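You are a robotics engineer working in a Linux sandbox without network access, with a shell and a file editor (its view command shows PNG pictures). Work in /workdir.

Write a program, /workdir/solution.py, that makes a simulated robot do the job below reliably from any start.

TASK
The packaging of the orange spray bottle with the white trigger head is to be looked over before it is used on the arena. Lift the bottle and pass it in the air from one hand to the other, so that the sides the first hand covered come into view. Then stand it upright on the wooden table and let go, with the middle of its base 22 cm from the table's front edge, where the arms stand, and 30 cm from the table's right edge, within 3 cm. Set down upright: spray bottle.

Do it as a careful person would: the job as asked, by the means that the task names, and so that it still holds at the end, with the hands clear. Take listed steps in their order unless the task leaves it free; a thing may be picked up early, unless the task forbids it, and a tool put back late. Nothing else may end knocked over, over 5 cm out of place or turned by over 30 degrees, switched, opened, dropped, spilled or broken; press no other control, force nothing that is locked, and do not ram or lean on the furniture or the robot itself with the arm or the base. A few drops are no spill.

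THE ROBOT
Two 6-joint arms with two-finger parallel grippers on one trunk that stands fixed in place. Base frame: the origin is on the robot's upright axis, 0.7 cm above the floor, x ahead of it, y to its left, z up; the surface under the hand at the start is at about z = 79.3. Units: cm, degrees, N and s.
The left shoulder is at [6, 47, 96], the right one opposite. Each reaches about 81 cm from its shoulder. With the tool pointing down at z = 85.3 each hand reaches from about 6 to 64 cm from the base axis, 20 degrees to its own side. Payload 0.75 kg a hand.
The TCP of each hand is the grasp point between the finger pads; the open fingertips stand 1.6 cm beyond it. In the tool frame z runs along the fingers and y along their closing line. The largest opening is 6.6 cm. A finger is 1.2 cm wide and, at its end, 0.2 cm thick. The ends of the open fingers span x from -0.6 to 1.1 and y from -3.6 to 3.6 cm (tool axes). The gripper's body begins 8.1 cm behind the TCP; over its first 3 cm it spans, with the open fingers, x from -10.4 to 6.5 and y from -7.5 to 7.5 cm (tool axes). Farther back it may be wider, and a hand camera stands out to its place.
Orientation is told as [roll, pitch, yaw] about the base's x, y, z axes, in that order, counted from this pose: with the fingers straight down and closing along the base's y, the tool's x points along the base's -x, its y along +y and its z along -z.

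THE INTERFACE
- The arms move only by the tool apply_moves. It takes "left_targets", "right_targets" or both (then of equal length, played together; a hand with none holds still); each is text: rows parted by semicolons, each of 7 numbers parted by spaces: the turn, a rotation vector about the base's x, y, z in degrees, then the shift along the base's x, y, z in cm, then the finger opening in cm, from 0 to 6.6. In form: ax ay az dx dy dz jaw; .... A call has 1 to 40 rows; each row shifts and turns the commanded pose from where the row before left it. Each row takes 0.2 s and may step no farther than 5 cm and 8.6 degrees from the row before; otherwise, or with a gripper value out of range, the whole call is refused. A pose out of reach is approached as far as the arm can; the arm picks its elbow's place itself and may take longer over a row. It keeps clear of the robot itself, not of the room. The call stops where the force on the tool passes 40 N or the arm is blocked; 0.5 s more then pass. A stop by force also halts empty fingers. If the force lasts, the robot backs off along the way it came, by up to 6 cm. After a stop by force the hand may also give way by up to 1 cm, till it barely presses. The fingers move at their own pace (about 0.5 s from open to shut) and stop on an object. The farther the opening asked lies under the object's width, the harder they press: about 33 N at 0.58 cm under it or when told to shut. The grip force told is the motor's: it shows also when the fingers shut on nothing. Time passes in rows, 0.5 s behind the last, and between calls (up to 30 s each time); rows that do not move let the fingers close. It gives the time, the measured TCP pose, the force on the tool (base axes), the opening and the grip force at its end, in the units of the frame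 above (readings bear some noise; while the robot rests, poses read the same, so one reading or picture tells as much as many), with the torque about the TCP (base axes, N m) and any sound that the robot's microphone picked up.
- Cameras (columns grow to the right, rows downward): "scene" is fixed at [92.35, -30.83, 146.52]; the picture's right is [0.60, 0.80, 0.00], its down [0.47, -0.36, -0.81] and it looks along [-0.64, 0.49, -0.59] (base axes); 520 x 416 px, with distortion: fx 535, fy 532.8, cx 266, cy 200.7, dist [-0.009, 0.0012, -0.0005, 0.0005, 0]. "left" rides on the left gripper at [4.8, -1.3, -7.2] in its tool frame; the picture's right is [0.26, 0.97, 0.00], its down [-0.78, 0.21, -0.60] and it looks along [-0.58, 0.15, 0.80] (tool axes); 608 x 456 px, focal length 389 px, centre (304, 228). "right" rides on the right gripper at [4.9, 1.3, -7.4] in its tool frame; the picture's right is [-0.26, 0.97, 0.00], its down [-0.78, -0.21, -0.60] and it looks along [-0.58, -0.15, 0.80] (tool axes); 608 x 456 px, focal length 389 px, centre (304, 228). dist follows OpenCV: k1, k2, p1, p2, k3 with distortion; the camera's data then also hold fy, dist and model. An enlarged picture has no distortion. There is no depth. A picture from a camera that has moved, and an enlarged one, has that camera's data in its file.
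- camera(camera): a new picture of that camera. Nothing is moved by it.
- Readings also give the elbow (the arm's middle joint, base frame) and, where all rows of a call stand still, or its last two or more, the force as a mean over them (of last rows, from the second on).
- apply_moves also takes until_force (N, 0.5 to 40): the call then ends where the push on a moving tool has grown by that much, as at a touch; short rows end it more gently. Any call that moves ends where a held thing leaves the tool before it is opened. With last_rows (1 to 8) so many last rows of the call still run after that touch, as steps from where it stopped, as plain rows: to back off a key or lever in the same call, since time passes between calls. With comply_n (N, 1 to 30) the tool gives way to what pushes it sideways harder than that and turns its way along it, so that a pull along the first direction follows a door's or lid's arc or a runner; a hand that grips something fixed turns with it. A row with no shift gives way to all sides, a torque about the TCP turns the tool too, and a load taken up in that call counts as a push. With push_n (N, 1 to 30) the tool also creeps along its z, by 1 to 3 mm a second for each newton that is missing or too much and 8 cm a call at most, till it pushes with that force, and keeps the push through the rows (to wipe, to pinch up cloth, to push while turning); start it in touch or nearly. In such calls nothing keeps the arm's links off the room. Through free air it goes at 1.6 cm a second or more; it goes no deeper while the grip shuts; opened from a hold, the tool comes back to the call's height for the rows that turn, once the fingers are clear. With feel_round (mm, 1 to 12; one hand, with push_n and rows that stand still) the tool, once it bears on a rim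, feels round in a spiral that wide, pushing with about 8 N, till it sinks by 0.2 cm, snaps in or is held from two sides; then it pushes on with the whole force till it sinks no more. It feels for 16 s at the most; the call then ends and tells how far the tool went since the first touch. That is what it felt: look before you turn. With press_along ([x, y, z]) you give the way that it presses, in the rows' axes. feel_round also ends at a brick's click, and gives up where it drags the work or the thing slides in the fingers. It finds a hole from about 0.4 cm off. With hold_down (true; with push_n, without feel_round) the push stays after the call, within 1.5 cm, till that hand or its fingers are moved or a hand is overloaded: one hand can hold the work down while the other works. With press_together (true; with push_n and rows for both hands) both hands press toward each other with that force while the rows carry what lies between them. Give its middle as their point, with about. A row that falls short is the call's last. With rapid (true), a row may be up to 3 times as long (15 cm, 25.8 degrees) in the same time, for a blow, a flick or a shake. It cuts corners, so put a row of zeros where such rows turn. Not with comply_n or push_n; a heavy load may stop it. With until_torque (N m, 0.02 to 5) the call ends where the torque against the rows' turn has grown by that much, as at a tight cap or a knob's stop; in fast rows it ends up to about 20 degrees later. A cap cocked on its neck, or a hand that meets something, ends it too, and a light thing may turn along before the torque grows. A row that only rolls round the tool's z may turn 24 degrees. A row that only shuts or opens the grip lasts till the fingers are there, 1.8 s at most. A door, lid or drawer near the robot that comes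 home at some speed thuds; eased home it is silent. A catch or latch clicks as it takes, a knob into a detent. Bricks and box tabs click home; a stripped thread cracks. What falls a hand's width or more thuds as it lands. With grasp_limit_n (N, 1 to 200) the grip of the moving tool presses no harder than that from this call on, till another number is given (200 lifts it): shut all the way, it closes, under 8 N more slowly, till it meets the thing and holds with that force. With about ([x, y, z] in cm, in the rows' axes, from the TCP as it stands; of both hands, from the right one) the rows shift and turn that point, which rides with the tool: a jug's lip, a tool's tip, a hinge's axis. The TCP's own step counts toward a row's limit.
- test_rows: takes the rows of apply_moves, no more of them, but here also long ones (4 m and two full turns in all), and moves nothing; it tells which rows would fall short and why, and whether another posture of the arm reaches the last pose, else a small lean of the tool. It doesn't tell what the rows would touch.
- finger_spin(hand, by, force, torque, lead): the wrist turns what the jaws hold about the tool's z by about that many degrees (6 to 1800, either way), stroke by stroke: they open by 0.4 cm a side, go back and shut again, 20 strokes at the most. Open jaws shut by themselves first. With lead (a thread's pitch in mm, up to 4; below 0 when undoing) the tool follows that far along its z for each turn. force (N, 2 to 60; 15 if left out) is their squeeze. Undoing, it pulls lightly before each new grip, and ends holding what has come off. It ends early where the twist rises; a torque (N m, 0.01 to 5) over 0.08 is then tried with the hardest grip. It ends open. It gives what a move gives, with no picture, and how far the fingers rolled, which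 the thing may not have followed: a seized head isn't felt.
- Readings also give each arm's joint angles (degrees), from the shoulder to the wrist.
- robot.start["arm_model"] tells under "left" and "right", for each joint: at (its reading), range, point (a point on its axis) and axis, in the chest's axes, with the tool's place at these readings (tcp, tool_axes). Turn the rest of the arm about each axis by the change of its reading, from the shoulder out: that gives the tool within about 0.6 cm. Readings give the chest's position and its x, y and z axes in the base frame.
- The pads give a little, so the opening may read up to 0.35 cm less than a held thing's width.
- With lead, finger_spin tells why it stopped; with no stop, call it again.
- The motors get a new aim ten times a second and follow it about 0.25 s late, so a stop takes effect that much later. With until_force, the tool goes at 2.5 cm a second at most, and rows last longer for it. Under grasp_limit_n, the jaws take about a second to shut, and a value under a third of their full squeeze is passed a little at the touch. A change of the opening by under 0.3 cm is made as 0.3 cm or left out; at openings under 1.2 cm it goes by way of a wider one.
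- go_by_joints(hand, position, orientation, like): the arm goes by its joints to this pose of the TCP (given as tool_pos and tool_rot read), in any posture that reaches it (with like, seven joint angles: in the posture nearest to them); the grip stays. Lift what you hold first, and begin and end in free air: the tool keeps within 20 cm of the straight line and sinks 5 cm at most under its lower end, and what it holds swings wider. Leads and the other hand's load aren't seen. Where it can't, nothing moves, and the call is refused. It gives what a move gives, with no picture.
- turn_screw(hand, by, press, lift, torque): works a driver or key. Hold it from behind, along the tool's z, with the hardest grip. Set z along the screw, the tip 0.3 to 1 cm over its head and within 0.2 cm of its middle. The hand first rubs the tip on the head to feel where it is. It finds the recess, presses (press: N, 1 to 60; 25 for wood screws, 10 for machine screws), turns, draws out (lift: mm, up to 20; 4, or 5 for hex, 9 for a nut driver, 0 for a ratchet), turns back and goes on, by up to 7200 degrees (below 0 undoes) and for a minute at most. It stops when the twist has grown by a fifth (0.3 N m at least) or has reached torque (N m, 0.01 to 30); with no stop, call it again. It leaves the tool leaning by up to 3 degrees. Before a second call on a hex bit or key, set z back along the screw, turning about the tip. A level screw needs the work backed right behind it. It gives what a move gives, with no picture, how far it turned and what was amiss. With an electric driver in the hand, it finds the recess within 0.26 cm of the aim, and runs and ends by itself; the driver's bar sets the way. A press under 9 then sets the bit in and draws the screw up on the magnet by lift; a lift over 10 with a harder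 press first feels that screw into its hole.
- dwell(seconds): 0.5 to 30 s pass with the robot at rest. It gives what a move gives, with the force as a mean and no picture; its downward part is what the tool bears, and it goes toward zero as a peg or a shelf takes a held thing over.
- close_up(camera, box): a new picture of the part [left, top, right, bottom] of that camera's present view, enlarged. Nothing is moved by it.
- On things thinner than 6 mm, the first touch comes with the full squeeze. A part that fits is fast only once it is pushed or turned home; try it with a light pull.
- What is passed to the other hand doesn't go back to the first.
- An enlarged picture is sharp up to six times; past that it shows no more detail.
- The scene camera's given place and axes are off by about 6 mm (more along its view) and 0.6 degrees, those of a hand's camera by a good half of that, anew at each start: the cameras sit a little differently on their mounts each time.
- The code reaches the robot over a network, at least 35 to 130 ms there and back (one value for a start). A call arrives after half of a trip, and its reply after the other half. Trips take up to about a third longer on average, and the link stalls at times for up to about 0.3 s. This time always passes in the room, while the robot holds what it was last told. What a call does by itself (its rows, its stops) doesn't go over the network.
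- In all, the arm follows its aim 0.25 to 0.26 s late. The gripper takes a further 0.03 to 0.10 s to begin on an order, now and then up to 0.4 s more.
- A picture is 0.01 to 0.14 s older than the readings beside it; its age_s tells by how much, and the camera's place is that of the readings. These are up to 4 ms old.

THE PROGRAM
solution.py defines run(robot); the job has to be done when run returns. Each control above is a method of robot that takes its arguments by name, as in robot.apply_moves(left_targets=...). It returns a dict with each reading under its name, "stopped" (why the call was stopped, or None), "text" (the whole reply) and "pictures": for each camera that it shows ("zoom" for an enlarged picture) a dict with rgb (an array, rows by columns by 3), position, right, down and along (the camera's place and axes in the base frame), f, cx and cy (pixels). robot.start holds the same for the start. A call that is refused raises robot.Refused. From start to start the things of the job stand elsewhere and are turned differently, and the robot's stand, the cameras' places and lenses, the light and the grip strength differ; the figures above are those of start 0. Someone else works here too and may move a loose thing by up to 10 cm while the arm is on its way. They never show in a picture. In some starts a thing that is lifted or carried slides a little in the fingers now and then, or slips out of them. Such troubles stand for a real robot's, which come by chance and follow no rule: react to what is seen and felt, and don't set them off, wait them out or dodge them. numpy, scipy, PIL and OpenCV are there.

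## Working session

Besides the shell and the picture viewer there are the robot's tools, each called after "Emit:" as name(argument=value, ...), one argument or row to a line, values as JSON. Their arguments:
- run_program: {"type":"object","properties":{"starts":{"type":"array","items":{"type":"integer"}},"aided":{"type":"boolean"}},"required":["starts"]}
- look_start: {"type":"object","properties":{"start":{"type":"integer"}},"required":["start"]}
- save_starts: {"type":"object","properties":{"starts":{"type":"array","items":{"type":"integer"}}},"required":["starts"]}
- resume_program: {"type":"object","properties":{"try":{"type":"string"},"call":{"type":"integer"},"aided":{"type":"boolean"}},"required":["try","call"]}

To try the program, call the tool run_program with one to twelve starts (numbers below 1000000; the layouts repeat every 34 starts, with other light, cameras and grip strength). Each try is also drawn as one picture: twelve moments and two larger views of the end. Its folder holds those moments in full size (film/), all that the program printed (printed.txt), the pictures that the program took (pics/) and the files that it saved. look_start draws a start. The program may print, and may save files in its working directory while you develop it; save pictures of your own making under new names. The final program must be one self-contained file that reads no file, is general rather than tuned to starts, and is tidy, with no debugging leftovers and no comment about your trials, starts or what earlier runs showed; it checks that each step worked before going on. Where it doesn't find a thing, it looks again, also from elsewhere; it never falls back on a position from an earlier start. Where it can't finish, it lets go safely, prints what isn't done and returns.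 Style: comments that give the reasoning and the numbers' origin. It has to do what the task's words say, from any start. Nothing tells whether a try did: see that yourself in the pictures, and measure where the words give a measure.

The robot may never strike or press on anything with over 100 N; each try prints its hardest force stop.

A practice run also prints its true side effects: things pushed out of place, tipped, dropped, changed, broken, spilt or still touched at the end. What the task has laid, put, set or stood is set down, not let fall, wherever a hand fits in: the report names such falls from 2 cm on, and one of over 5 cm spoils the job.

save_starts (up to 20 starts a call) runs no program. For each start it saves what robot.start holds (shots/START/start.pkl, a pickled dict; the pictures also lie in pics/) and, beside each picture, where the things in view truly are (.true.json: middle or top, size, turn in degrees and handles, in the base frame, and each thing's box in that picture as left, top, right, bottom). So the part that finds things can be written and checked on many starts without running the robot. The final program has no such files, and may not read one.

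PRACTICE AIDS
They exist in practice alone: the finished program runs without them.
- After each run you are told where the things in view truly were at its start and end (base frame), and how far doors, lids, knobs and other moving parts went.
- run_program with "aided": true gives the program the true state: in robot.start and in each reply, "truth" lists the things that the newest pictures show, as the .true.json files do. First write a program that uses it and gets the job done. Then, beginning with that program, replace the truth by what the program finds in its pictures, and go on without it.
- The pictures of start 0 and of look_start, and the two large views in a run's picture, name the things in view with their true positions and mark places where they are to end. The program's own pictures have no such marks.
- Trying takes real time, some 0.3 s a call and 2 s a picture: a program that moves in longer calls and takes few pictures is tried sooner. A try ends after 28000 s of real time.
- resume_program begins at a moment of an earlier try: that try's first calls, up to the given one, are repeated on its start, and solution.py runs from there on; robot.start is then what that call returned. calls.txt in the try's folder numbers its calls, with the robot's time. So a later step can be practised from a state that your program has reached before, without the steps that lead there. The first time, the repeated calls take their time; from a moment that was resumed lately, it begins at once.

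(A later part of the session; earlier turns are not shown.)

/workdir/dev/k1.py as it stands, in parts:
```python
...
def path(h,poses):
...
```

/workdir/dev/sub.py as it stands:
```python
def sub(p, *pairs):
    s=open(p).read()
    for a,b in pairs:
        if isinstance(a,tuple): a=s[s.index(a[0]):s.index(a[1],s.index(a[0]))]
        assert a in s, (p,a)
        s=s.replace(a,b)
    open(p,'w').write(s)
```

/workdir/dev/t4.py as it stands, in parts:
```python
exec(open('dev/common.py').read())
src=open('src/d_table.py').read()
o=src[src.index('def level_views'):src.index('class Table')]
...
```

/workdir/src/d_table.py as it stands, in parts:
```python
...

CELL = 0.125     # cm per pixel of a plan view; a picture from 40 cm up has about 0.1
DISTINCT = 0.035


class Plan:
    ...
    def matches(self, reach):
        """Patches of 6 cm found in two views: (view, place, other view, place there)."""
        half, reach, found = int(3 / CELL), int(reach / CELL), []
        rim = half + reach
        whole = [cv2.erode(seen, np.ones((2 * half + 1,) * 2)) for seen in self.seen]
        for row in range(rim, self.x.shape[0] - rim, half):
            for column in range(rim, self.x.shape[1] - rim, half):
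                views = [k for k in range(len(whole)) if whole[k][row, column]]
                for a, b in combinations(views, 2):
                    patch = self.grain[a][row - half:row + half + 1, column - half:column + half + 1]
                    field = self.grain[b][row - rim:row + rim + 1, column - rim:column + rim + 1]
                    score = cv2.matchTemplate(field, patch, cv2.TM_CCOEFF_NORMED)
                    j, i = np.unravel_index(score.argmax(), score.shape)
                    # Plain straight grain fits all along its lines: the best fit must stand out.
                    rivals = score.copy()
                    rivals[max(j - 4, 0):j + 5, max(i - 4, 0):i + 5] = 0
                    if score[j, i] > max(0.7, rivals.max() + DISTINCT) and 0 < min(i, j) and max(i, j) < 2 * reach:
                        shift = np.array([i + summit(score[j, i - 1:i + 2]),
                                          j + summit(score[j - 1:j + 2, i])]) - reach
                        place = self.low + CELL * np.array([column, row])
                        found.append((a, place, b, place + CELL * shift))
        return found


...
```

```bash
cd /workdir && cat src/g_job.py
```

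```text
# ---------------------------------------------------------------- the job

FROM_FRONT, FROM_RIGHT = 22.0, 30.0      # the place that the task names
GOOD_ENOUGH = 1.8        # the task allows 3 cm; the rest is left for the error in measuring
TABLE_GUESS = 80.0       # the given height of the top, good to 1.5 cm until it is measured
HIGH = 33.0              # from this height on, a leaning hand's body passes over the bottle (22.5 cm)
LIFT = 7.5               # the bottle is plainly in the air, also when the arm sags, and no higher
UPRIGHT, FALLEN = 8.0, 30.0      # tilts well under and over the 13 degrees at which it tips over
ROUNDS = 12              # each slip, fall or miss costs a round or two


class Trouble(Exception):
    """A step did not work out; the job then frees the hands and looks at things anew."""


class Job:
    """All poses here are true ones, as far as the calibration tells; move turns them into aims."""

    def __init__(self, robot):
        self.robot = robot
        self.left, self.right = self.arms = [Arm(side, robot.start) for side in ("left", "right")]
        self.table = None
        self.passed = False

    # ---- moving

    def play(self, rows):
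        """Plays rows (turn and shift) for each arm, checks the holds and tells why it stopped."""
        texts = {arm.side + "_targets": "; ".join(" ".join("%.4f" % x for x in (*row, arm.jaw)) for row in own)
                 for arm, own in rows.items()}
        reply = self.robot.apply_moves(**texts)
        for arm in self.arms:
            arm.update(reply)
        lost = [arm for arm in self.arms if arm.held is not None and arm.width < HOLD + 0.2]
        for arm in lost:
            arm.held = None
        if lost:
            raise Trouble("the %s hand has lost the bottle" % lost[0].side)
        return reply["stopped"]

    def move(self, goals, step=3.0):
        """Straight to the goals, easing in and out, by about step cm a row. The joints' friction
        alone can trip the force stop, so after a stop it is tried twice more, each time slower.
        Returns the number of stops."""
        for stops, pace in enumerate((step, step / 2, step / 4)):
            ways = {}
            for arm, goal in goals.items():
                aim = arm.correction(arm.solve(goal)[0]).inverse() @ goal
                ways[arm] = np.r_[turn_vector(aim.R @ arm.read.R.T), aim.p - arm.read.p]
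            # The middle rows are 1.57 times the mean: at most 4.7 cm and 8.5 degrees, as allowed.
            count = max(int(max(length(way[3:]), length(way[:3]) / 1.8) / pace) + 1 for way in ways.values())
            shares = np.r_[-np.diff(np.cos(np.linspace(0, np.pi, count + 1))) / 2, 0]
            for k in range(0, len(shares), 40):
                stopped = self.play({arm: np.outer(shares[k:k + 40], way) for arm, way in ways.items()})
                if stopped:
                    break
            else:
                return stops
        raise Trouble("the way is blocked")

    def settle(self, arm, goal, step=3.0, within=0.3):
        """The soft arm comes to rest short of its aim, so what is left is asked for again.
        A second force stop means that something is in the way; then it pushes no more."""
        stops = 0
        for _ in range(6):
            miss = max(length(arm.pose.p - goal.p), length(turn_vector(arm.pose.R @ goal.R.T)) / 5)
            if miss < within or stops > 1:
                break
            stops += self.move({arm: goal}, step)
        if length(arm.pose.p - goal.p) > within + 0.5:
            raise Trouble("the %s hand doesn't get to its place" % arm.side)

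    def travel(self, arm, place, R):
        """Takes an empty hand over a place, or as near as it reaches, high above all things."""
        goal = Pose([*place[:2], self.table.z + HIGH + 2], R)
        for _ in range(6):
            if arm.ease([goal]) > 3:
                break
            goal = goal.shifted(3 * unit((arm.shoulder - goal.p) * (1, 1, 0)))
        # To a very different posture, the straight way may run into a joint's stop.
        posture = arm.posture(goal)
        if abs(posture - arm.joints).max() > 75:
            aim, like = arm.correction(posture).inverse() @ goal, np.zeros(7)
            like[arm.real] = posture
            angles = Rotation.from_matrix(aim.R @ TOOL_DOWN).as_euler("xyz", degrees=True)
            try:
                arm.update(self.robot.go_by_joints(hand=arm.side, position=aim.p.tolist(),
                                                   orientation=angles.tolist(), like=like.tolist()))
            except self.robot.Refused as refusal:
                print("Taking the straight way:", refusal)
        self.move({arm: goal})

    def park(self, arm):
        """Out of the other arm's way and of the scene camera's view, looking at the work."""
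        self.travel(arm, (38, 36 * arm.sign), pointing(-90 * arm.sign, 65))

    def set_jaw(self, arm, opening):
        arm.jaw = opening
        for _ in range(3):
            self.play({arm: np.zeros((3, 6))})
            if abs(arm.width - opening) < 0.2 or (opening == HOLD and arm.squeeze > 8):
                return
        raise Trouble("the %s fingers don't move" % arm.side)

    def withdraw(self, arm):
        """Lets go, backs out slowly along the fingers till they are past the head, and rises."""
        arm.held = None
        if arm.jaw != arm.gape:
            self.set_jaw(arm, arm.gape)
        back, top = -arm.pose.R[:, 2], self.table.z + HIGH
        if arm.pose.p[2] < top - 2:
            self.move({arm: arm.pose.shifted(7 * back + 2 * UP)}, 1.5)
            height = max(top + 2, arm.pose.p[2] + 3)
            self.move({arm: Pose([*(arm.pose.p + 5 * back)[:2], height], arm.pose.R)})
        arm.jaw = arm.gape = OPEN

    # ---- looking

    def picture(self, arm=None):
        if arm is None:
            return View(self.robot.camera(camera="scene")["pictures"]["scene"])
        return HandView(self.robot.camera(camera=arm.side)["pictures"][arm.side], arm)

    def look(self, arm, guess):
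        """The bottle's pose as this hand's camera sees it, within 5 cm of the guess."""
        view = self.picture(arm)
        begins = (guess, centre_on_colours(view, guess, 5))
        share = 0.42 if guess.tilt() < FALLEN else 0.3           # lying, it faces the lamp and glares
        seen = best_of([Sighting(view, guess, 2.5, (4, 4, 10), begin) for begin in begins], 50, share)
        if seen is None:
            raise Trouble("the bottle isn't where it was")
        return seen.pose

    def look_in_hand(self, arm):
        """The held bottle's pose. It can slide along the pads and swing about their closing line,
        but hardly otherwise. If the picture is unclear, the hold is taken to be as it was."""
        view, tool = self.picture(arm), arm.pose
        guess = tool @ arm.held
        for swings in ((0, -8, 8), (-16, 16, -24, 24, -32, 32)):
            begins = [guess.shifted(-slide * UP).turned(swing * tool.R[:, 1], tool.p)
                      for slide in (0, 0.8, 1.6) for swing in swings]
            seen = best_of([Sighting(view, guess, (1, 0.3, 1), (0.7, 0.6 * max(swings), 0.7), begin, tool.R)
                            for begin in begins], 20, 0.4)
            if seen is not None:
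                arm.held = tool.inverse() @ seen.pose
                break
        return tool @ arm.held

    def survey(self, shift):
        """Measures the arms' errors and the table. Each hand takes overlapping pictures of the
        wood (x, y, lean): the left on its way to the middle, the right round the table's corner.
        At a lean of 35 degrees the camera looks straight down. The last ones are taken in the
        postures of the work, because the arms' errors depend on the posture."""
        z = TABLE_GUESS + HIGH
        self.move({arm: Pose([*arm.pose.p[:2], z], arm.pose.R) for arm in self.arms})
        views = []
        for left, right in (((32, 42, 35), (34, -20, 35)), ((44, 38, 35), (33, -32, 35)),
                            ((34, 28, 35), (36, -44, 35)), ((44, 18, 45), (47, -43, 35)),
                            ((44, 28, 60), (46, -31, 35)), ((38, 24, 65), (42, -26, 55))):
            self.move({self.left: Pose([*left[:2], z], pointing(-90, left[2])).shifted(shift),
                       self.right: Pose([*right[:2], z - 2], pointing(90, right[2])).shifted(shift)})
            views += [self.picture(arm) for arm in self.arms]
        for arm in self.arms:
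            arm.wood = np.median([view.wood for view in views if view.arm is arm])
        corner_views = [view for view in views if view.arm is self.right]
        for place in ((44, -34, 24), (40, -23, 24)):
            self.move({self.right: Pose(np.add(place, TABLE_GUESS * UP), pointing(90, 85))})
            views.append(self.picture(self.right))
        top = calibrate(self.arms, views, TABLE_GUESS)
        self.table = None if top is None else find_table(corner_views, top)
        if self.table is None:
            raise Trouble("the table's edges don't show")

    def find(self):
        """The bottle's rough pose, from the scene camera or else from the hands at other places."""
        lookouts = ((None, None, None), (self.left, (40, 14), -80), (self.left, (46, 50), -90),
                    (self.right, (42, -14), 80), (self.right, (48, -45), 90))
        for arm, place, azimuth in lookouts:
            if arm:
                self.travel(arm, place, pointing(azimuth, 65))
            for camera in (arm, None) if arm else (None, *self.arms):
                seen = search(self.picture(camera), self.table.z)
                if seen is None:
                    continue
                if seen.pose.tilt() > FALLEN:
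                    return seen.pose.shifted((self.table.z + HALF_THICK - seen.pose.p[2]) * UP)
                return standing([*seen.pose.points(MIDDLE)[:2], self.table.z], heading(seen.pose.R[:, 0]))
        raise Trouble("the bottle is nowhere in sight")

    # ---- the steps

    def close_in(self, arm, bottle, grip):
        """Grips the bottle. The hand looks at each station and follows what it sees, more slowly
        and exactly the nearer it is, so a bottle that was moved meanwhile is noticed."""
        if self.left.held is None:
            first = grip.poses(bottle)[0]
            self.travel(arm, first.p, first.R)
        arm.jaw = arm.gape = grip.gape
        for station in grip.stations:
            within, step = 0.3 + 0.06 * length(station), min(1.5 + 0.1 * length(station), 3.0)
            for _ in range(3):
                self.settle(arm, bottle @ grip.pose.shifted(station), step, within)
                before, bottle = bottle, self.look(arm, bottle)
                if length(bottle.points(grip.pose.p) - before.points(grip.pose.p)) < 2.5 * within:
                    break
        self.settle(arm, bottle @ grip.pose)
        arm.held = arm.pose.inverse() @ bottle.turned(grip.twist * UP, bottle.p)
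        self.passed &= arm is self.right         # once the left hand has it, the job begins anew
        self.set_jaw(arm, HOLD)
        if arm.width > 3.4:                      # wider than head, neck or collar
            arm.held = None
            raise Trouble("the %s hand has no proper hold" % arm.side)
        return self.look_in_hand(arm)

    def take(self, arm, bottle, targets):
        """Lifts the standing bottle by a grip in which the arm can carry it to one of the targets.
        Returns the first such target, or None without having moved."""
        grips = list(head_grips())
        if arm is self.right:
            grips = [neck_grip(skew) for skew in (0, -15, 15, -30, 30, -50, 50, -75, 75, -100, 100)] + grips
        grips = [grip for grip in grips if arm.ease(grip.poses(bottle)) > 0]

        def ease(grip, target):
            onward = (bottle, target.turned(-grip.twist * UP, target.p))
            return arm.ease(grip.poses(bottle, [pose.shifted(LIFT * UP) for pose in onward]))

        for target in targets:
            grip = easiest(grips, lambda grip: ease(grip, target), 40 if arm is self.left else 20)
            if grip is not None:
                self.close_in(arm, bottle, grip)
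                self.settle(arm, arm.pose.shifted(LIFT * UP), 1.0, 1.5)
                self.look_in_hand(arm)
                return target
        return None

    def carry(self, arm, bottle):
        self.settle(arm, bottle @ arm.held.inverse(), 1.6, 0.6)
        return self.look_in_hand(arm)

    def in_front(self, from_front, y):
        """A spot on the table's free front strip, level with the base's y."""
        return self.table.spot(from_front, self.table.measure([40, y, 0])[1])

    def hand_over(self):
        """The hands meet between the shoulders, with the nozzle to the left and the bottle's back
        to the right. The left hand lets go only when the right one has shut on the neck."""
        left, right, grip = *self.arms, neck_grip(0)
        places = [standing(self.in_front(from_front, y) + LIFT * UP, yaw)
                  for from_front, y, yaw in product((17, 14), (8, 4, 0), (88, 80))]
        place = easiest(places, lambda place: min(left.ease([place @ left.held.inverse()]),
                                                  right.ease(grip.poses(place))))
        if place is None:
            raise Trouble("the hands can't meet")
        self.close_in(right, self.carry(left, place), grip)
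        left.held = None
        self.set_jaw(left, OPEN)
        self.passed = True
        self.withdraw(left)
        self.look_in_hand(right)

    def spot_at(self, arm, place):
        """How the held bottle is best stood at place: with the hand at its side, on the free strip."""
        hold = arm.held.inverse()
        offset = heading(hold.R[:, 2] + 0.1 * hold.R[:, 0])      # x decides for fingers straight down
        spots = [standing(place, -arm.sign * azimuth - offset) for azimuth in (85, 75, 65, 55, 40, 20)]
        spot = easiest(spots, lambda spot: arm.ease([spot @ hold]))
        if spot is None:
            raise Trouble("the %s hand can't bring the bottle to its place" % arm.side)
        return spot

    def set_down(self, arm, spot):
        for height in (5.0, 2.5):
            aim = spot.shifted(height * UP)
            for _ in range(3):                                   # again if it slid in the fingers
                bottle = self.carry(arm, aim)
                if length(bottle.p - aim.p) < 1.0 and bottle.tilt() < 3:
                    break
        if bottle.tilt() > UPRIGHT:
            raise Trouble("the bottle hangs askew")
        return self.touch_down(arm)

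    def touch_down(self, arm):
        """Lowers the bottle till the table bears it, and lets go. Friction hides the touch in the
        force reading, so it is told by the hand that is sent 0.5 cm down and sinks no more."""
        heights = [arm.pose.p[2]]

        def sunk(calls):
            return heights[-1 - calls] - heights[-1] if len(heights) > calls else np.inf

        for _ in range(40):
            self.play({arm: np.outer([0.25, 0.25, 0], [0, 0, 0, *-UP])})
            heights.append(arm.pose.p[2])
            # A sticking joint can hold up a few steps. Where no table is expected, it takes more.
            near = lowest(arm.pose @ arm.held) < self.table.z + 1.2
            if (near and sunk(3) < 0.3) or sunk(8) < 0.5:
                break
        bottle = self.look_in_hand(arm)
        self.play({arm: np.outer([0.6, 0.6], [0, 0, 0, *UP])})   # takes the press off, lifts nothing
        self.withdraw(arm)
        return bottle

    def stand_up(self, arm, bottle):
        """Raises a fallen bottle over its heel, swung no more than the arm needs. False if it can't."""
        grips = [grip for grip in lying_grips(bottle, arm.shoulder, 0) if arm.ease(grip.poses(bottle)) > 3]
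        swings = sorted(range(-180, 181, 30), key=abs)
        ways = [(grip, rising(bottle, swing)) for swing in swings for grip in grips]
        way = easiest(ways, lambda way: arm.ease(way[0].poses(bottle, way[1])), 18)
        if way is not None:
            bottle = self.guide(arm, bottle, *way)
            self.set_down(arm, standing([*arm.pose.p[:2], self.table.z], heading(bottle.R[:, 0])))
        return way is not None

    def draw_near(self, arm, bottle):
        """Draws a fallen bottle toward where the arm can stand it up. False if out of reach."""
        grip = easiest(lying_grips(bottle, arm.shoulder, 50), lambda grip: arm.ease(grip.poses(bottle)), 25)
        pull = (self.in_front(14, 26 * arm.sign) - bottle.points(BELLY)) * (1, 1, 0)
        if grip is not None:
            raised = tipped(bottle, 12)
            self.guide(arm, bottle, grip, [raised, raised.shifted(min(length(pull), 20) * unit(pull))])
            self.touch_down(arm)
        return grip is not None

    def guide(self, arm, bottle, grip, poses):
        """Grips a lying bottle and leads it through poses that were planned from its rough pose."""
        found = self.close_in(arm, bottle, grip)
        swing = wrap(heading(found.R[:, 2]) - heading(bottle.R[:, 2]))
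        shift = (found.p - bottle.p) * (1, 1, 0)
        goals = [pose.turned(swing * UP, bottle.p).shifted(shift) @ arm.held.inverse() for pose in poses]
        for goal in goals:
            self.move({arm: goal}, 1.5)
        self.settle(arm, goals[-1], 1.5, 0.6)
        return self.look_in_hand(arm)

    def rearrange(self, bottle):
        """Brings a bottle that lies, or stands turned away or far off, nearer to a state from which
        the job can go on: upright before the left arm, with its nozzle to the left."""
        spots = [standing(self.in_front(14, y), yaw) for yaw in (88, 120, 55, 170, 10) for y in (10, 24)]
        for arm in self.arms[::-1] if self.passed else self.arms:
            if bottle.tilt() > FALLEN:
                if self.stand_up(arm, bottle) or self.draw_near(arm, bottle):
                    return
            else:
                spot = self.take(arm, bottle, spots)
                if spot is not None:
                    self.set_down(arm, spot)
                    return
        raise Trouble("the bottle is out of reach")

    def attempt(self):
        """Does what is next for the bottle as it is found. True once the job is done."""
        left, right = self.arms
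        bottle = self.find()
        upright = bottle.tilt() < FALLEN
        if upright and self.passed:
            self.take(right, bottle, [bottle])
        if upright and right.held is None and self.take(left, bottle, [standing(self.in_front(14, 8), 88)]):
            self.hand_over()
        if right.held is None:
            self.rearrange(bottle)
            return False
        bottle = self.set_down(right, self.spot_at(right, self.table.spot(FROM_FRONT, FROM_RIGHT)))
        bottle = self.look(right, bottle)
        place = self.table.measure(bottle.p)[:2]
        print("The bottle stands %.1f cm from the front edge and %.1f cm from the right edge." % tuple(place))
        if length(place - (FROM_FRONT, FROM_RIGHT)) > GOOD_ENOUGH or bottle.tilt() > UPRIGHT:
            raise Trouble("the bottle doesn't stand as it should")
        return True

    def clear(self):
        """Parks the empty hands; then a hand that still has the bottle stands it on the table."""
        for arm in sorted((self.right, self.left), key=lambda arm: arm.held is not None):
            if arm.held is None:
                self.withdraw(arm)
            else:
                place = self.table.spot(FROM_FRONT, FROM_RIGHT) if self.passed else self.in_front(14, 8)
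                try:
                    self.set_down(arm, self.spot_at(arm, place))
                except Trouble:
                    if arm.held is None:
                        raise
                    self.touch_down(arm)
            self.park(arm)

    def run(self):
        done, troubles = False, []
        shifts = cycle(np.array([(0, 0, 0), (5, -6, 3), (-4, 5, 3)]))     # a new survey looks from elsewhere
        # The last three rounds only free the hands. So do all after the fifth trouble of one kind.
        for count in range(ROUNDS + 3):
            over = done or count >= ROUNDS or any(troubles.count(kind) >= 5 for kind in troubles)
            try:
                if self.table is not None:
                    self.clear()
                if over:
                    break
                if self.table is None:
                    self.survey(next(shifts))
                done = self.attempt()
            except (Trouble, self.robot.Refused) as trouble:
                print("Trouble:", trouble)
                troubles.append(str(trouble))
        if done:
            print("Done: the bottle was passed from hand to hand and stands at its place.")
        elif self.passed:
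            print("Not done: the bottle was passed from hand to hand, but doesn't stand at its place.")
        else:
            print("Not done: the bottle is neither passed from hand to hand nor stood at its place.")


def run(robot):
    Job(robot).run()
```

```bash
cd /workdir && cat dev/sub.py && python3 - <<'E'
import sys; sys.path.insert(0,'dev')
from sub import sub
sub('src/d_table.py',
 ("CELL = 0.125     # cm per pixel of a plan view; a picture from 40 cm up has about 0.1\nDISTINCT = 0.035\n",
  "CELL = 0.125     # cm per pixel of a plan view; a picture from 40 cm up has about 0.1\nLEAD = 0.035     # by so much a match's correlation must beat its rivals; less could be pixel noise\n"),
 ("                    if score[j, i] > max(0.7, rivals.max() + DISTINCT) and 0 < min(i, j) and max(i, j) < 2 * reach:\n",
  "                    inside = 0 < min(i, j) and max(i, j) < 2 * reach\n                    if inside and score[j, i] > max(0.7, rivals.max() + LEAD):\n"))
E
cat > dev/build.sh <<'E'
#!/bin/bash
cd /workdir
if [ "$1" = final ]; then cat src/*.py | grep -v '\.info = ' > solution.py
else cat src/*.py dev/debug.py $2 > solution.py; fi
python3 -m py_compile solution.py
E
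dev/build.sh final; awk 'length>110{print FILENAME": "FNR": "length}' solution.py; grep -n -i "trial\|start [0-9]\|debug\|\.info" solution.py; dev/build.sh
```

```text
def sub(p, *pairs):
    s=open(p).read()
    for a,b in pairs:
        if isinstance(a,tuple): a=s[s.index(a[0]):s.index(a[1],s.index(a[0]))]
        assert a in s, (p,a)
        s=s.replace(a,b)
    open(p,'w').write(s)
solution.py: 762: 111
```

Emit:
run_program(
  starts=[3,4,12,14,16,17,18,19,20,21],
  aided=true,
)

```text
start 3: the program ran to its end; ended at 119 s after 92 calls; force stops 0; side effects: none; picture: runs/022_start3/film.png
truly, at the start (base frame, cm): small spray bottle middle [51.3, 1.3, 90.8], turned -90.0 degrees; table front strip top [37.5, 31.7, 79.5], turned -90.0 degrees; small spray bottle trigger middle [51.3, 4.4, 97.6], turned to -0.0 degrees (shut 0.0, open 20.0); blue armour brick middle [58.1, 19.3, 83.7], turned 10.0 degrees; white flipper toy robot rear wheels middle [58.5, 19.4, 80.7], turned to -0.0 degrees (shut 0.0, open 360.0); white flipper toy robot middle [62.1, 20.0, 81.4], turned 10.0 degrees; grey scoop of the white robot middle [63.8, 20.3, 82.0], turned to -0.0 degrees (shut 0.0, open 70.0); trophy cup middle [57.7, -13.2, 84.8], turned -100.0 degrees; red score dial middle [59.6, -25.9, 81.2], turned to 0.0 degrees (shut 0.0, open 200.0); blue score dial middle [59.6, -35.0, 81.2], turned to 0.0 degrees (shut 0.0, open 200.0)
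truly, at the end (base frame, cm): small spray bottle middle [45.9, -11.5, 90.8], turned -105.0 degrees; table front strip top [37.5, 31.7, 79.5], turned -90.0 degrees; small spray bottle trigger middle [46.7, -8.6, 97.6], turned to -0.0 degrees (shut 0.0, open 20.0); blue score dial middle [59.6, -35.0, 81.2], turned to 0.0 degrees (shut 0.0, open 200.0); red score dial middle [59.6, -25.9, 81.2], turned to 0.0 degrees (shut 0.0, open 200.0); white flipper toy robot rear wheels middle [58.5, 19.4, 80.7], turned to -0.0 degrees (shut 0.0, open 360.0); white flipper toy robot middle [62.1, 20.0, 81.4], turned 10.0 degrees
truly, parts that move: small spray bottle trigger turns from 0 (shut) to 20 (open) degrees: -0 at the start, -0 to -0 on the way, -0 at the end; white flipper toy robot rear wheels turns from 0 (shut) to 360 (open) degrees: -0 at the start, -0 to -0 on the way, -0 at the end; grey scoop of the white robot turns from 0 (shut) to 70 (open) degrees: -0 at the start, -0 to -0 on the way, -0 at the end; red score dial turns from 0 (shut) to 200 (open) degrees: 0 at the start, 0 to 0 on the way, 0 at the end; blue score dial turns from 0 (shut) to 200 (open) degrees: 0 at the start, 0 to 0 on the way, 0 at the end; green flipper toy robot rear wheels turns from 0 (shut) to 360 (open) degrees: -0 at the start, -0 to -0 on the way, -0 at the end; white flipper toy robot front wheels turns from 0 (shut) to 360 (open) degrees: -0 at the start, -0 to -0 on the way, -0 at the end
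Trouble: the left hand has lost the bottle
The bottle stands 21.9 cm from the front edge and 30.3 cm from the right edge.
Done: the bottle was passed from hand to hand and stands at its place.

start 4: the program ran to its end; ended at 153 s after 111 calls; force stops 0; side effects: spray tipped; spray is still touched; spray was dropped, not set down; small spray bottle was let fall 7 cm into its place; picture: runs/022_start4/film.png
truly, at the start (base frame, cm): small spray bottle middle [36.1, 15.0, 90.6], turned -86.0 degrees; table front strip top [37.1, 32.9, 79.4], turned -86.0 degrees; small spray bottle trigger middle [35.9, 18.0, 97.4], turned to -0.0 degrees (shut 0.0, open 20.0); blue armour brick middle [58.5, 21.9, 83.6], turned 14.0 degrees; trophy cup middle [60.3, -10.5, 84.6], turned -96.0 degrees; white flipper toy robot rear wheels middle [58.9, 22.0, 80.5], turned to -0.0 degrees (shut 0.0, open 360.0); white flipper toy robot middle [62.5, 22.9, 81.3], turned 14.0 degrees; red score dial middle [63.0, -23.0, 81.1], turned to 0.0 degrees (shut 0.0, open 200.0); blue score dial middle [63.7, -32.1, 81.1], turned to 0.0 degrees (shut 0.0, open 200.0)
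truly, at the end (base frame, cm): small spray bottle middle [22.2, 14.7, 83.9], turned -85.0 degrees; table front strip top [37.1, 32.9, 79.4], turned -86.0 degrees; blue armour brick middle [58.5, 21.9, 83.6], turned 14.0 degrees; small spray bottle trigger middle [15.3, 17.2, 85.1], turned to -0.0 degrees (shut 0.0, open 20.0); white flipper toy robot rear wheels middle [58.9, 22.0, 80.5], turned to -0.0 degrees (shut 0.0, open 360.0); white flipper toy robot middle [62.5, 22.9, 81.3], turned 14.0 degrees; grey scoop of the white robot middle [64.1, 23.4, 81.8], turned to -0.0 degrees (shut 0.0, open 70.0); white flipper toy robot front wheels middle [63.2, 23.1, 80.5], turned to -0.0 degrees (shut 0.0, open 360.0)
truly, parts that move: small spray bottle trigger turns from 0 (shut) to 20 (open) degrees: -0 at the start, -0 to -0 on the way, -0 at the end; white flipper toy robot rear wheels turns from 0 (shut) to 360 (open) degrees: -0 at the start, -0 to -0 on the way, -0 at the end; red score dial turns from 0 (shut) to 200 (open) degrees: 0 at the start, 0 to 0 on the way, 0 at the end; blue score dial turns from 0 (shut) to 200 (open) degrees: 0 at the start, 0 to 0 on the way, 0 at the end; grey scoop of the white robot turns from 0 (shut) to 70 (open) degrees: -0 at the start, -0 to -0 on the way, -0 at the end; white flipper toy robot front wheels turns from 0 (shut) to 360 (open) degrees: -0 at the start, -0 to -0 on the way, -0 at the end; green flipper toy robot rear wheels turns from 0 (shut) to 360 (open) degrees: -0 at the start, -0 to -0 on the way, -0 at the end; grey scoop of the green robot turns from 0 (shut) to 70 (open) degrees: -0 at the start, -0 to -0 on the way, -0 at the end
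Trouble: the left hand has lost the bottle
Trouble: the left hand has lost the bottle
Trouble: the bottle isn't where it was
Trouble: the bottle isn't where it was
Trouble: the bottle isn't where it was
Trouble: the bottle isn't where it was
Trouble: the bottle isn't where it was
Not done: the bottle is neither passed from hand to hand nor stood at its place.

start 12: the program ran to its end; ended at 93 s after 74 calls; force stops 0; side effects: none; picture: runs/022_start12/film.png
truly, at the start (base frame, cm): small spray bottle middle [56.9, 25.4, 91.3], turned -88.0 degrees; table front strip top [44.1, 37.7, 80.0], turned -88.0 degrees; trophy cup middle [66.0, -6.4, 85.3], turned -98.0 degrees; red score dial middle [68.3, -19.1, 81.7], turned to 0.0 degrees (shut 0.0, open 200.0); small spray bottle trigger middle [56.8, 28.5, 98.1], turned to -0.0 degrees (shut 0.0, open 20.0); blue score dial middle [68.6, -28.2, 81.7], turned to 0.0 degrees (shut 0.0, open 200.0)
truly, at the end (base frame, cm): small spray bottle middle [53.9, -6.1, 91.3], turned -116.0 degrees; table front strip top [44.1, 37.7, 80.0], turned -88.0 degrees; small spray bottle trigger middle [55.2, -3.3, 98.1], turned to -0.0 degrees (shut 0.0, open 20.0); blue armour brick middle [65.1, 26.0, 84.2], turned 12.0 degrees
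truly, parts that move: red score dial turns from 0 (shut) to 200 (open) degrees: 0 at the start, 0 to 0 on the way, 0 at the end; small spray bottle trigger turns from 0 (shut) to 20 (open) degrees: -0 at the start, -0 to -0 on the way, -0 at the end; blue score dial turns from 0 (shut) to 200 (open) degrees: 0 at the start, 0 to 0 on the way, 0 at the end; white flipper toy robot rear wheels turns from 0 (shut) to 360 (open) degrees: -0 at the start, -0 to -0 on the way, -0 at the end; grey scoop of the white robot turns from 0 (shut) to 70 (open) degrees: -0 at the start, -0 to -0 on the way, -0 at the end; white flipper toy robot front wheels turns from 0 (shut) to 360 (open) degrees: -0 at the start, -0 to -0 on the way, -0 at the end; green flipper toy robot rear wheels turns from 0 (shut) to 360 (open) degrees: -0 at the start, -0 to -0 on the way, -0 at the end; bell plunger slides from 0 (shut) to 6 (open) mm: -0 at the start, -0 to -0 on the way, -0 at the end
The bottle stands 21.9 cm from the front edge and 29.6 cm from the right edge.
Done: the bottle was passed from hand to hand and stands at its place.

start 14: the program ran to its end; ended at 95 s after 75 calls; force stops 0; side effects: none; picture: runs/022_start14/film.png
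truly, at the start (base frame, cm): small spray bottle middle [45.1, 27.8, 92.0], turned -85.0 degrees; table front strip top [37.8, 34.2, 80.7], turned -85.0 degrees; small spray bottle trigger middle [44.9, 30.9, 98.8], turned to -0.0 degrees (shut 0.0, open 20.0); trophy cup middle [61.4, -9.0, 86.0], turned -95.0 degrees; blue armour brick middle [59.3, 23.4, 84.9], turned 15.0 degrees; white flipper toy robot rear wheels middle [59.7, 23.5, 81.9], turned to -0.0 degrees (shut 0.0, open 360.0); white flipper toy robot middle [63.2, 24.4, 82.6], turned 15.0 degrees; red score dial middle [64.2, -21.5, 82.4], turned to 0.0 degrees (shut 0.0, open 200.0)
truly, at the end (base frame, cm): small spray bottle middle [49.8, -8.9, 92.0], turned -115.0 degrees; table front strip top [37.8, 34.2, 80.7], turned -85.0 degrees; small spray bottle trigger middle [51.1, -6.1, 98.8], turned to -0.0 degrees (shut 0.0, open 20.0); blue armour brick middle [59.3, 23.4, 84.9], turned 15.0 degrees; white flipper toy robot rear wheels middle [59.7, 23.5, 81.9], turned to -0.0 degrees (shut 0.0, open 360.0); white flipper toy robot middle [63.2, 24.4, 82.6], turned 15.0 degrees; blue score dial middle [65.0, -30.6, 82.4], turned to 0.0 degrees (shut 0.0, open 200.0)
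truly, parts that move: small spray bottle trigger turns from 0 (shut) to 20 (open) degrees: -0 at the start, -0 to -0 on the way, -0 at the end; white flipper toy robot rear wheels turns from 0 (shut) to 360 (open) degrees: -0 at the start, -0 to -0 on the way, -0 at the end; red score dial turns from 0 (shut) to 200 (open) degrees: 0 at the start, 0 to 0 on the way, 0 at the end; blue score dial turns from 0 (shut) to 200 (open) degrees: 0 at the start, 0 to 0 on the way, 0 at the end; grey scoop of the white robot turns from 0 (shut) to 70 (open) degrees: -0 at the start, -0 to -0 on the way, -0 at the end; white flipper toy robot front wheels turns from 0 (shut) to 360 (open) degrees: -0 at the start, -0 to -0 on the way, -0 at the end; green flipper toy robot rear wheels turns from 0 (shut) to 360 (open) degrees: -0 at the start, -0 to -0 on the way, -0 at the end; grey scoop of the green robot turns from 0 (shut) to 70 (open) degrees: -0 at the start, -0 to -0 on the way, -0 at the end
The bottle stands 22.1 cm from the front edge and 29.9 cm from the right edge.
Done: the bottle was passed from hand to hand and stands at its place.

start 16: the program ran to its end; ended at 95 s after 78 calls; force stops 0; side effects: none; picture: runs/022_start16/film.png
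truly, at the start (base frame, cm): small spray bottle middle [47.4, 12.5, 90.4], turned -95.0 degrees; table front strip top [43.5, 28.7, 79.1], turned -95.0 degrees; trophy cup middle [59.6, -17.9, 84.4], turned -105.0 degrees; grey flywheel middle [74.9, 69.2, 83.5], turned to 0.0 degrees (shut 0.0, open 360.0); small spray bottle trigger middle [47.7, 15.6, 97.1], turned to -0.0 degrees (shut 0.0, open 20.0); blue armour brick middle [68.8, 51.3, 83.3], turned 20.0 degrees; red score dial middle [60.3, -30.7, 80.8], turned to 0.0 degrees (shut 0.0, open 200.0); green flipper toy robot rear wheels middle [69.2, 51.5, 80.3], turned to -0.0 degrees (shut 0.0, open 360.0); green flipper toy robot middle [72.7, 52.7, 81.0], turned 20.0 degrees; grey scoop of the green robot middle [74.2, 53.3, 81.6], turned to -0.0 degrees (shut 0.0, open 70.0); green flipper toy robot front wheels middle [73.3, 53.0, 80.3], turned to -0.0 degrees (shut 0.0, open 360.0); blue score dial middle [59.5, -39.8, 80.8], turned to 0.0 degrees (shut 0.0, open 200.0)
truly, at the end (base frame, cm): small spray bottle middle [46.9, -17.1, 90.4], turned -105.0 degrees; table front strip top [43.5, 28.7, 79.1], turned -95.0 degrees; small spray bottle trigger middle [47.6, -14.1, 97.1], turned to -0.0 degrees (shut 0.0, open 20.0); blue score dial middle [59.5, -39.8, 80.8], turned to 0.0 degrees (shut 0.0, open 200.0); red score dial middle [60.3, -30.7, 80.8], turned to 0.0 degrees (shut 0.0, open 200.0); trophy cup middle [59.6, -17.9, 84.4], turned -105.0 degrees
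truly, parts that move: grey flywheel turns from 0 (shut) to 360 (open) degrees: 0 at the start, 0 to 0 on the way, 0 at the end; small spray bottle trigger turns from 0 (shut) to 20 (open) degrees: -0 at the start, -0 to -0 on the way, -0 at the end; red score dial turns from 0 (shut) to 200 (open) degrees: 0 at the start, 0 to 0 on the way, 0 at the end; green flipper toy robot rear wheels turns from 0 (shut) to 360 (open) degrees: -0 at the start, -0 to -0 on the way, -0 at the end; grey scoop of the green robot turns from 0 (shut) to 70 (open) degrees: -0 at the start, -0 to -0 on the way, -0 at the end; green flipper toy robot front wheels turns from 0 (shut) to 360 (open) degrees: -0 at the start, -0 to -0 on the way, -0 at the end; blue score dial turns from 0 (shut) to 200 (open) degrees: 0 at the start, 0 to 0 on the way, 0 at the end; white flipper toy robot rear wheels turns from 0 (shut) to 360 (open) degrees: -0 at the start, -0 to -0 on the way, -0 at the end
The bottle stands 21.4 cm from the front edge and 28.4 cm from the right edge.
Done: the bottle was passed from hand to hand and stands at its place.

start 17: the program ran to its end; ended at 93 s after 77 calls; force stops 0; side effects: none; picture: runs/022_start17/film.png
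truly, at the start (base frame, cm): small spray bottle middle [33.8, 19.6, 91.3], turned -84.0 degrees; table front strip top [37.6, 35.1, 80.0], turned -84.0 degrees; small spray bottle trigger middle [33.5, 22.7, 98.0], turned to -0.0 degrees (shut 0.0, open 20.0); blue armour brick middle [59.3, 24.7, 84.2], turned 16.0 degrees; trophy cup middle [61.9, -7.7, 85.3], turned -94.0 degrees; white flipper toy robot rear wheels middle [59.7, 24.8, 81.2], turned to -0.0 degrees (shut 0.0, open 360.0); white flipper toy robot middle [63.2, 25.8, 81.9], turned 16.0 degrees; grey scoop of the white robot middle [64.9, 26.2, 82.5], turned to -0.0 degrees (shut 0.0, open 70.0); red score dial middle [64.9, -20.2, 81.7], turned to 0.0 degrees (shut 0.0, open 200.0)
truly, at the end (base frame, cm): small spray bottle middle [49.9, -7.7, 91.3], turned -116.0 degrees; table front strip top [37.6, 35.1, 80.0], turned -84.0 degrees; small spray bottle trigger middle [51.2, -4.9, 98.0], turned to -0.0 degrees (shut 0.0, open 20.0)
truly, parts that move: small spray bottle trigger turns from 0 (shut) to 20 (open) degrees: -0 at the start, -0 to -0 on the way, -0 at the end; white flipper toy robot rear wheels turns from 0 (shut) to 360 (open) degrees: -0 at the start, -0 to -0 on the way, -0 at the end; grey scoop of the white robot turns from 0 (shut) to 70 (open) degrees: -0 at the start, -0 to -0 on the way, -0 at the end; red score dial turns from 0 (shut) to 200 (open) degrees: 0 at the start, 0 to 0 on the way, 0 at the end; white flipper toy robot front wheels turns from 0 (shut) to 360 (open) degrees: -0 at the start, -0 to -0 on the way, -0 at the end; green flipper toy robot rear wheels turns from 0 (shut) to 360 (open) degrees: -0 at the start, -0 to -0 on the way, -0 at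 the end; grey scoop of the green robot turns from 0 (shut) to 70 (open) degrees: -0 at the start, -0 to -0 on the way, -0 at the end; blue score dial turns from 0 (shut) to 200 (open) degrees: 0 at the start, 0 to 0 on the way, 0 at the end
The bottle stands 22.0 cm from the front edge and 30.0 cm from the right edge.
Done: the bottle was passed from hand to hand and stands at its place.

start 18: the program ran to its end; ended at 88 s after 73 calls; force stops 0; side effects: none; picture: runs/022_start18/film.png
truly, at the start (base frame, cm): small spray bottle middle [50.5, 19.1, 91.3], turned -91.0 degrees; table front strip top [40.1, 25.1, 80.0], turned -91.0 degrees; trophy cup middle [59.6, -20.1, 85.3], turned -101.0 degrees; yellow armour brick middle [64.2, 69.4, 84.2], turned -21.0 degrees; red spinner toy robot rear wheels middle [64.6, 69.3, 81.2], turned to 0.0 degrees (shut 0.0, open 360.0); grey flywheel middle [68.3, 67.9, 84.4], turned to 0.0 degrees (shut 0.0, open 360.0); red spinner toy robot middle [67.5, 68.2, 82.1], turned -21.0 degrees; red score dial middle [61.2, -32.8, 81.7], turned to 0.0 degrees (shut 0.0, open 200.0); blue armour brick middle [63.6, 49.6, 84.2], turned 24.0 degrees; red spinner toy robot front wheels middle [68.7, 67.7, 81.2], turned to 0.0 degrees (shut 0.0, open 360.0); thin black rod middle [68.2, 81.1, 80.2], turned -91.0 degrees; green flipper toy robot rear wheels middle [64.0, 49.8, 81.2], turned to -0.0 degrees (shut 0.0, open 360.0)
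truly, at the end (base frame, cm): small spray bottle middle [47.5, -18.8, 91.3], turned -105.0 degrees; table front strip top [40.1, 25.1, 80.0], turned -91.0 degrees; small spray bottle trigger middle [48.3, -15.9, 98.0], turned to -0.0 degrees (shut 0.0, open 20.0); red score dial middle [61.2, -32.8, 81.7], turned to 0.0 degrees (shut 0.0, open 200.0); blue score dial middle [61.1, -41.9, 81.7], turned to 0.0 degrees (shut 0.0, open 200.0); trophy cup middle [59.6, -20.1, 85.3], turned -101.0 degrees; blue armour brick middle [63.6, 49.6, 84.2], turned 24.0 degrees
truly, parts that move: red spinner toy robot rear wheels turns from 0 (shut) to 360 (open) degrees: 0 at the start, 0 to 0 on the way, 0 at the end; grey flywheel turns from 0 (shut) to 360 (open) degrees: 0 at the start, 0 to 0 on the way, 0 at the end; red score dial turns from 0 (shut) to 200 (open) degrees: 0 at the start, 0 to 0 on the way, 0 at the end; red spinner toy robot front wheels turns from 0 (shut) to 360 (open) degrees: 0 at the start, 0 to 0 on the way, 0 at the end; green flipper toy robot rear wheels turns from 0 (shut) to 360 (open) degrees: -0 at the start, -0 to -0 on the way, -0 at the end; blue score dial turns from 0 (shut) to 200 (open) degrees: 0 at the start, 0 to 0 on the way, 0 at the end; grey scoop of the green robot turns from 0 (shut) to 70 (open) degrees: -0 at the start, -0 to -0 on the way, -0 at the end; green flipper toy robot front wheels turns from 0 (shut) to 360 (open) degrees: -0 at the start, -0 to -0 on the way, -0 at the end
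The bottle stands 21.8 cm from the front edge and 29.8 cm from the right edge.
Done: the bottle was passed from hand to hand and stands at its place.

start 19: the program ran to its end; ended at 87 s after 73 calls; force stops 0; side effects: none; picture: runs/022_start19/film.png
truly, at the start (base frame, cm): small spray bottle middle [42.8, 8.3, 90.5], turned -91.0 degrees; table front strip top [40.8, 24.5, 79.3], turned -91.0 degrees; small spray bottle trigger middle [42.9, 11.4, 97.3], turned to -0.0 degrees (shut 0.0, open 20.0); yellow armour brick middle [65.6, 68.4, 83.4], turned -21.0 degrees; trophy cup middle [59.7, -21.0, 84.5], turned -101.0 degrees; grey flywheel middle [69.7, 66.8, 83.7], turned to 0.0 degrees (shut 0.0, open 360.0); red spinner toy robot middle [68.8, 67.2, 81.4], turned -21.0 degrees; blue armour brick middle [64.7, 48.7, 83.4], turned 24.0 degrees; red spinner toy robot front wheels middle [70.0, 66.7, 80.4], turned to 0.0 degrees (shut 0.0, open 360.0); green flipper toy robot rear wheels middle [65.0, 48.8, 80.4], turned to -0.0 degrees (shut 0.0, open 360.0); green flipper toy robot middle [68.4, 50.3, 81.2], turned 24.0 degrees
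truly, at the end (base frame, cm): small spray bottle middle [47.4, -20.2, 90.5], turned -106.0 degrees; table front strip top [40.8, 24.5, 79.3], turned -91.0 degrees; small spray bottle trigger middle [48.2, -17.2, 97.3], turned to -0.0 degrees (shut 0.0, open 20.0); red score dial middle [61.2, -33.7, 81.0], turned to 0.0 degrees (shut 0.0, open 200.0); trophy cup middle [59.7, -21.0, 84.5], turned -101.0 degrees; blue score dial middle [60.9, -42.8, 81.0], turned to 0.0 degrees (shut 0.0, open 200.0); blue armour brick middle [64.7, 48.7, 83.4], turned 24.0 degrees
truly, parts that move: small spray bottle trigger turns from 0 (shut) to 20 (open) degrees: -0 at the start, -0 to -0 on the way, -0 at the end; grey flywheel turns from 0 (shut) to 360 (open) degrees: 0 at the start, 0 to 0 on the way, 0 at the end; red spinner toy robot front wheels turns from 0 (shut) to 360 (open) degrees: 0 at the start, 0 to 0 on the way, 0 at the end; green flipper toy robot rear wheels turns from 0 (shut) to 360 (open) degrees: -0 at the start, -0 to -0 on the way, -0 at the end; red score dial turns from 0 (shut) to 200 (open) degrees: 0 at the start, 0 to 0 on the way, 0 at the end; grey scoop of the green robot turns from 0 (shut) to 70 (open) degrees: -0 at the start, -0 to -0 on the way, -0 at the end; green flipper toy robot front wheels turns from 0 (shut) to 360 (open) degrees: -0 at the start, -0 to -0 on the way, -0 at the end; grey scoop of the white robot turns from 0 (shut) to 70 (open) degrees: -0 at the start, -0 to -0 on the way, -0 at the end
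The bottle stands 21.7 cm from the front edge and 29.2 cm from the right edge.
Done: the bottle was passed from hand to hand and stands at its place.

start 20: the program ran to its end; ended at 88 s after 74 calls; force stops 0; side effects: none; picture: runs/022_start20/film.png
truly, at the start (base frame, cm): small spray bottle middle [49.8, 18.4, 90.3], turned -93.0 degrees; table front strip top [44.6, 31.8, 79.0], turned -93.0 degrees; trophy cup middle [62.4, -14.2, 84.3], turned -103.0 degrees; red score dial middle [63.5, -26.9, 80.7], turned to 0.0 degrees (shut 0.0, open 200.0); small spray bottle trigger middle [50.0, 21.4, 97.1], turned to -0.0 degrees (shut 0.0, open 20.0); blue score dial middle [63.0, -36.0, 80.7], turned to 0.0 degrees (shut 0.0, open 200.0)
truly, at the end (base frame, cm): small spray bottle middle [50.3, -12.4, 90.3], turned -115.0 degrees; table front strip top [44.6, 31.8, 79.0], turned -93.0 degrees; small spray bottle trigger middle [51.6, -9.6, 97.1], turned to -0.0 degrees (shut 0.0, open 20.0); blue score dial middle [63.0, -36.0, 80.7], turned to 0.0 degrees (shut 0.0, open 200.0); red score dial middle [63.5, -26.9, 80.7], turned to 0.0 degrees (shut 0.0, open 200.0)
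truly, parts that move: red score dial turns from 0 (shut) to 200 (open) degrees: 0 at the start, 0 to 0 on the way, 0 at the end; small spray bottle trigger turns from 0 (shut) to 20 (open) degrees: -0 at the start, -0 to -0 on the way, -0 at the end; blue score dial turns from 0 (shut) to 200 (open) degrees: 0 at the start, 0 to 0 on the way, 0 at the end; white flipper toy robot rear wheels turns from 0 (shut) to 360 (open) degrees: -0 at the start, -0 to -0 on the way, -0 at the end; grey scoop of the white robot turns from 0 (shut) to 70 (open) degrees: -0 at the start, -0 to -0 on the way, -0 at the end; white flipper toy robot front wheels turns from 0 (shut) to 360 (open) degrees: -0 at the start, -0 to -0 on the way, -0 at the end
The bottle stands 21.7 cm from the front edge and 30.1 cm from the right edge.
Done: the bottle was passed from hand to hand and stands at its place.

start 21: the program ran to its end; ended at 140 s after 106 calls; force stops 0; side effects: none; picture: runs/022_start21/film.png
truly, at the start (base frame, cm): small spray bottle middle [42.5, 7.4, 90.4], turned -85.0 degrees; table front strip top [40.4, 34.7, 79.1], turned -85.0 degrees; small spray bottle trigger middle [42.3, 10.5, 97.1], turned to -0.0 degrees (shut 0.0, open 20.0); blue armour brick middle [61.9, 24.0, 83.3], turned 15.0 degrees; white flipper toy robot rear wheels middle [62.3, 24.1, 80.3], turned to -0.0 degrees (shut 0.0, open 360.0); white flipper toy robot middle [65.9, 25.1, 81.0], turned 15.0 degrees; trophy cup middle [64.2, -8.4, 84.4], turned -95.0 degrees; grey scoop of the white robot middle [67.5, 25.5, 81.6], turned to -0.0 degrees (shut 0.0, open 70.0)
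truly, at the end (base frame, cm): small spray bottle middle [52.1, -9.2, 90.4], turned -115.0 degrees; table front strip top [40.4, 34.7, 79.1], turned -85.0 degrees; small spray bottle trigger middle [53.4, -6.4, 97.1], turned to -0.0 degrees (shut 0.0, open 20.0)
truly, parts that move: small spray bottle trigger turns from 0 (shut) to 20 (open) degrees: -0 at the start, -0 to -0 on the way, -0 at the end; white flipper toy robot rear wheels turns from 0 (shut) to 360 (open) degrees: -0 at the start, -0 to -0 on the way, -0 at the end; grey scoop of the white robot turns from 0 (shut) to 70 (open) degrees: -0 at the start, -0 to -0 on the way, -0 at the end; red score dial turns from 0 (shut) to 200 (open) degrees: 0 at the start, 0 to 0 on the way, 0 at the end; white flipper toy robot front wheels turns from 0 (shut) to 360 (open) degrees: -0 at the start, -0 to -0 on the way, -0 at the end; green flipper toy robot rear wheels turns from 0 (shut) to 360 (open) degrees: -0 at the start, -0 to -0 on the way, -0 at the end; blue score dial turns from 0 (shut) to 200 (open) degrees: 0 at the start, 0 to 0 on the way, 0 at the end
Trouble: the left hand has lost the bottle
Trouble: the left hand has lost the bottle
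The bottle stands 21.6 cm from the front edge and 29.3 cm from the right edge.
Done: the bottle was passed from hand to hand and stands at its place.
```

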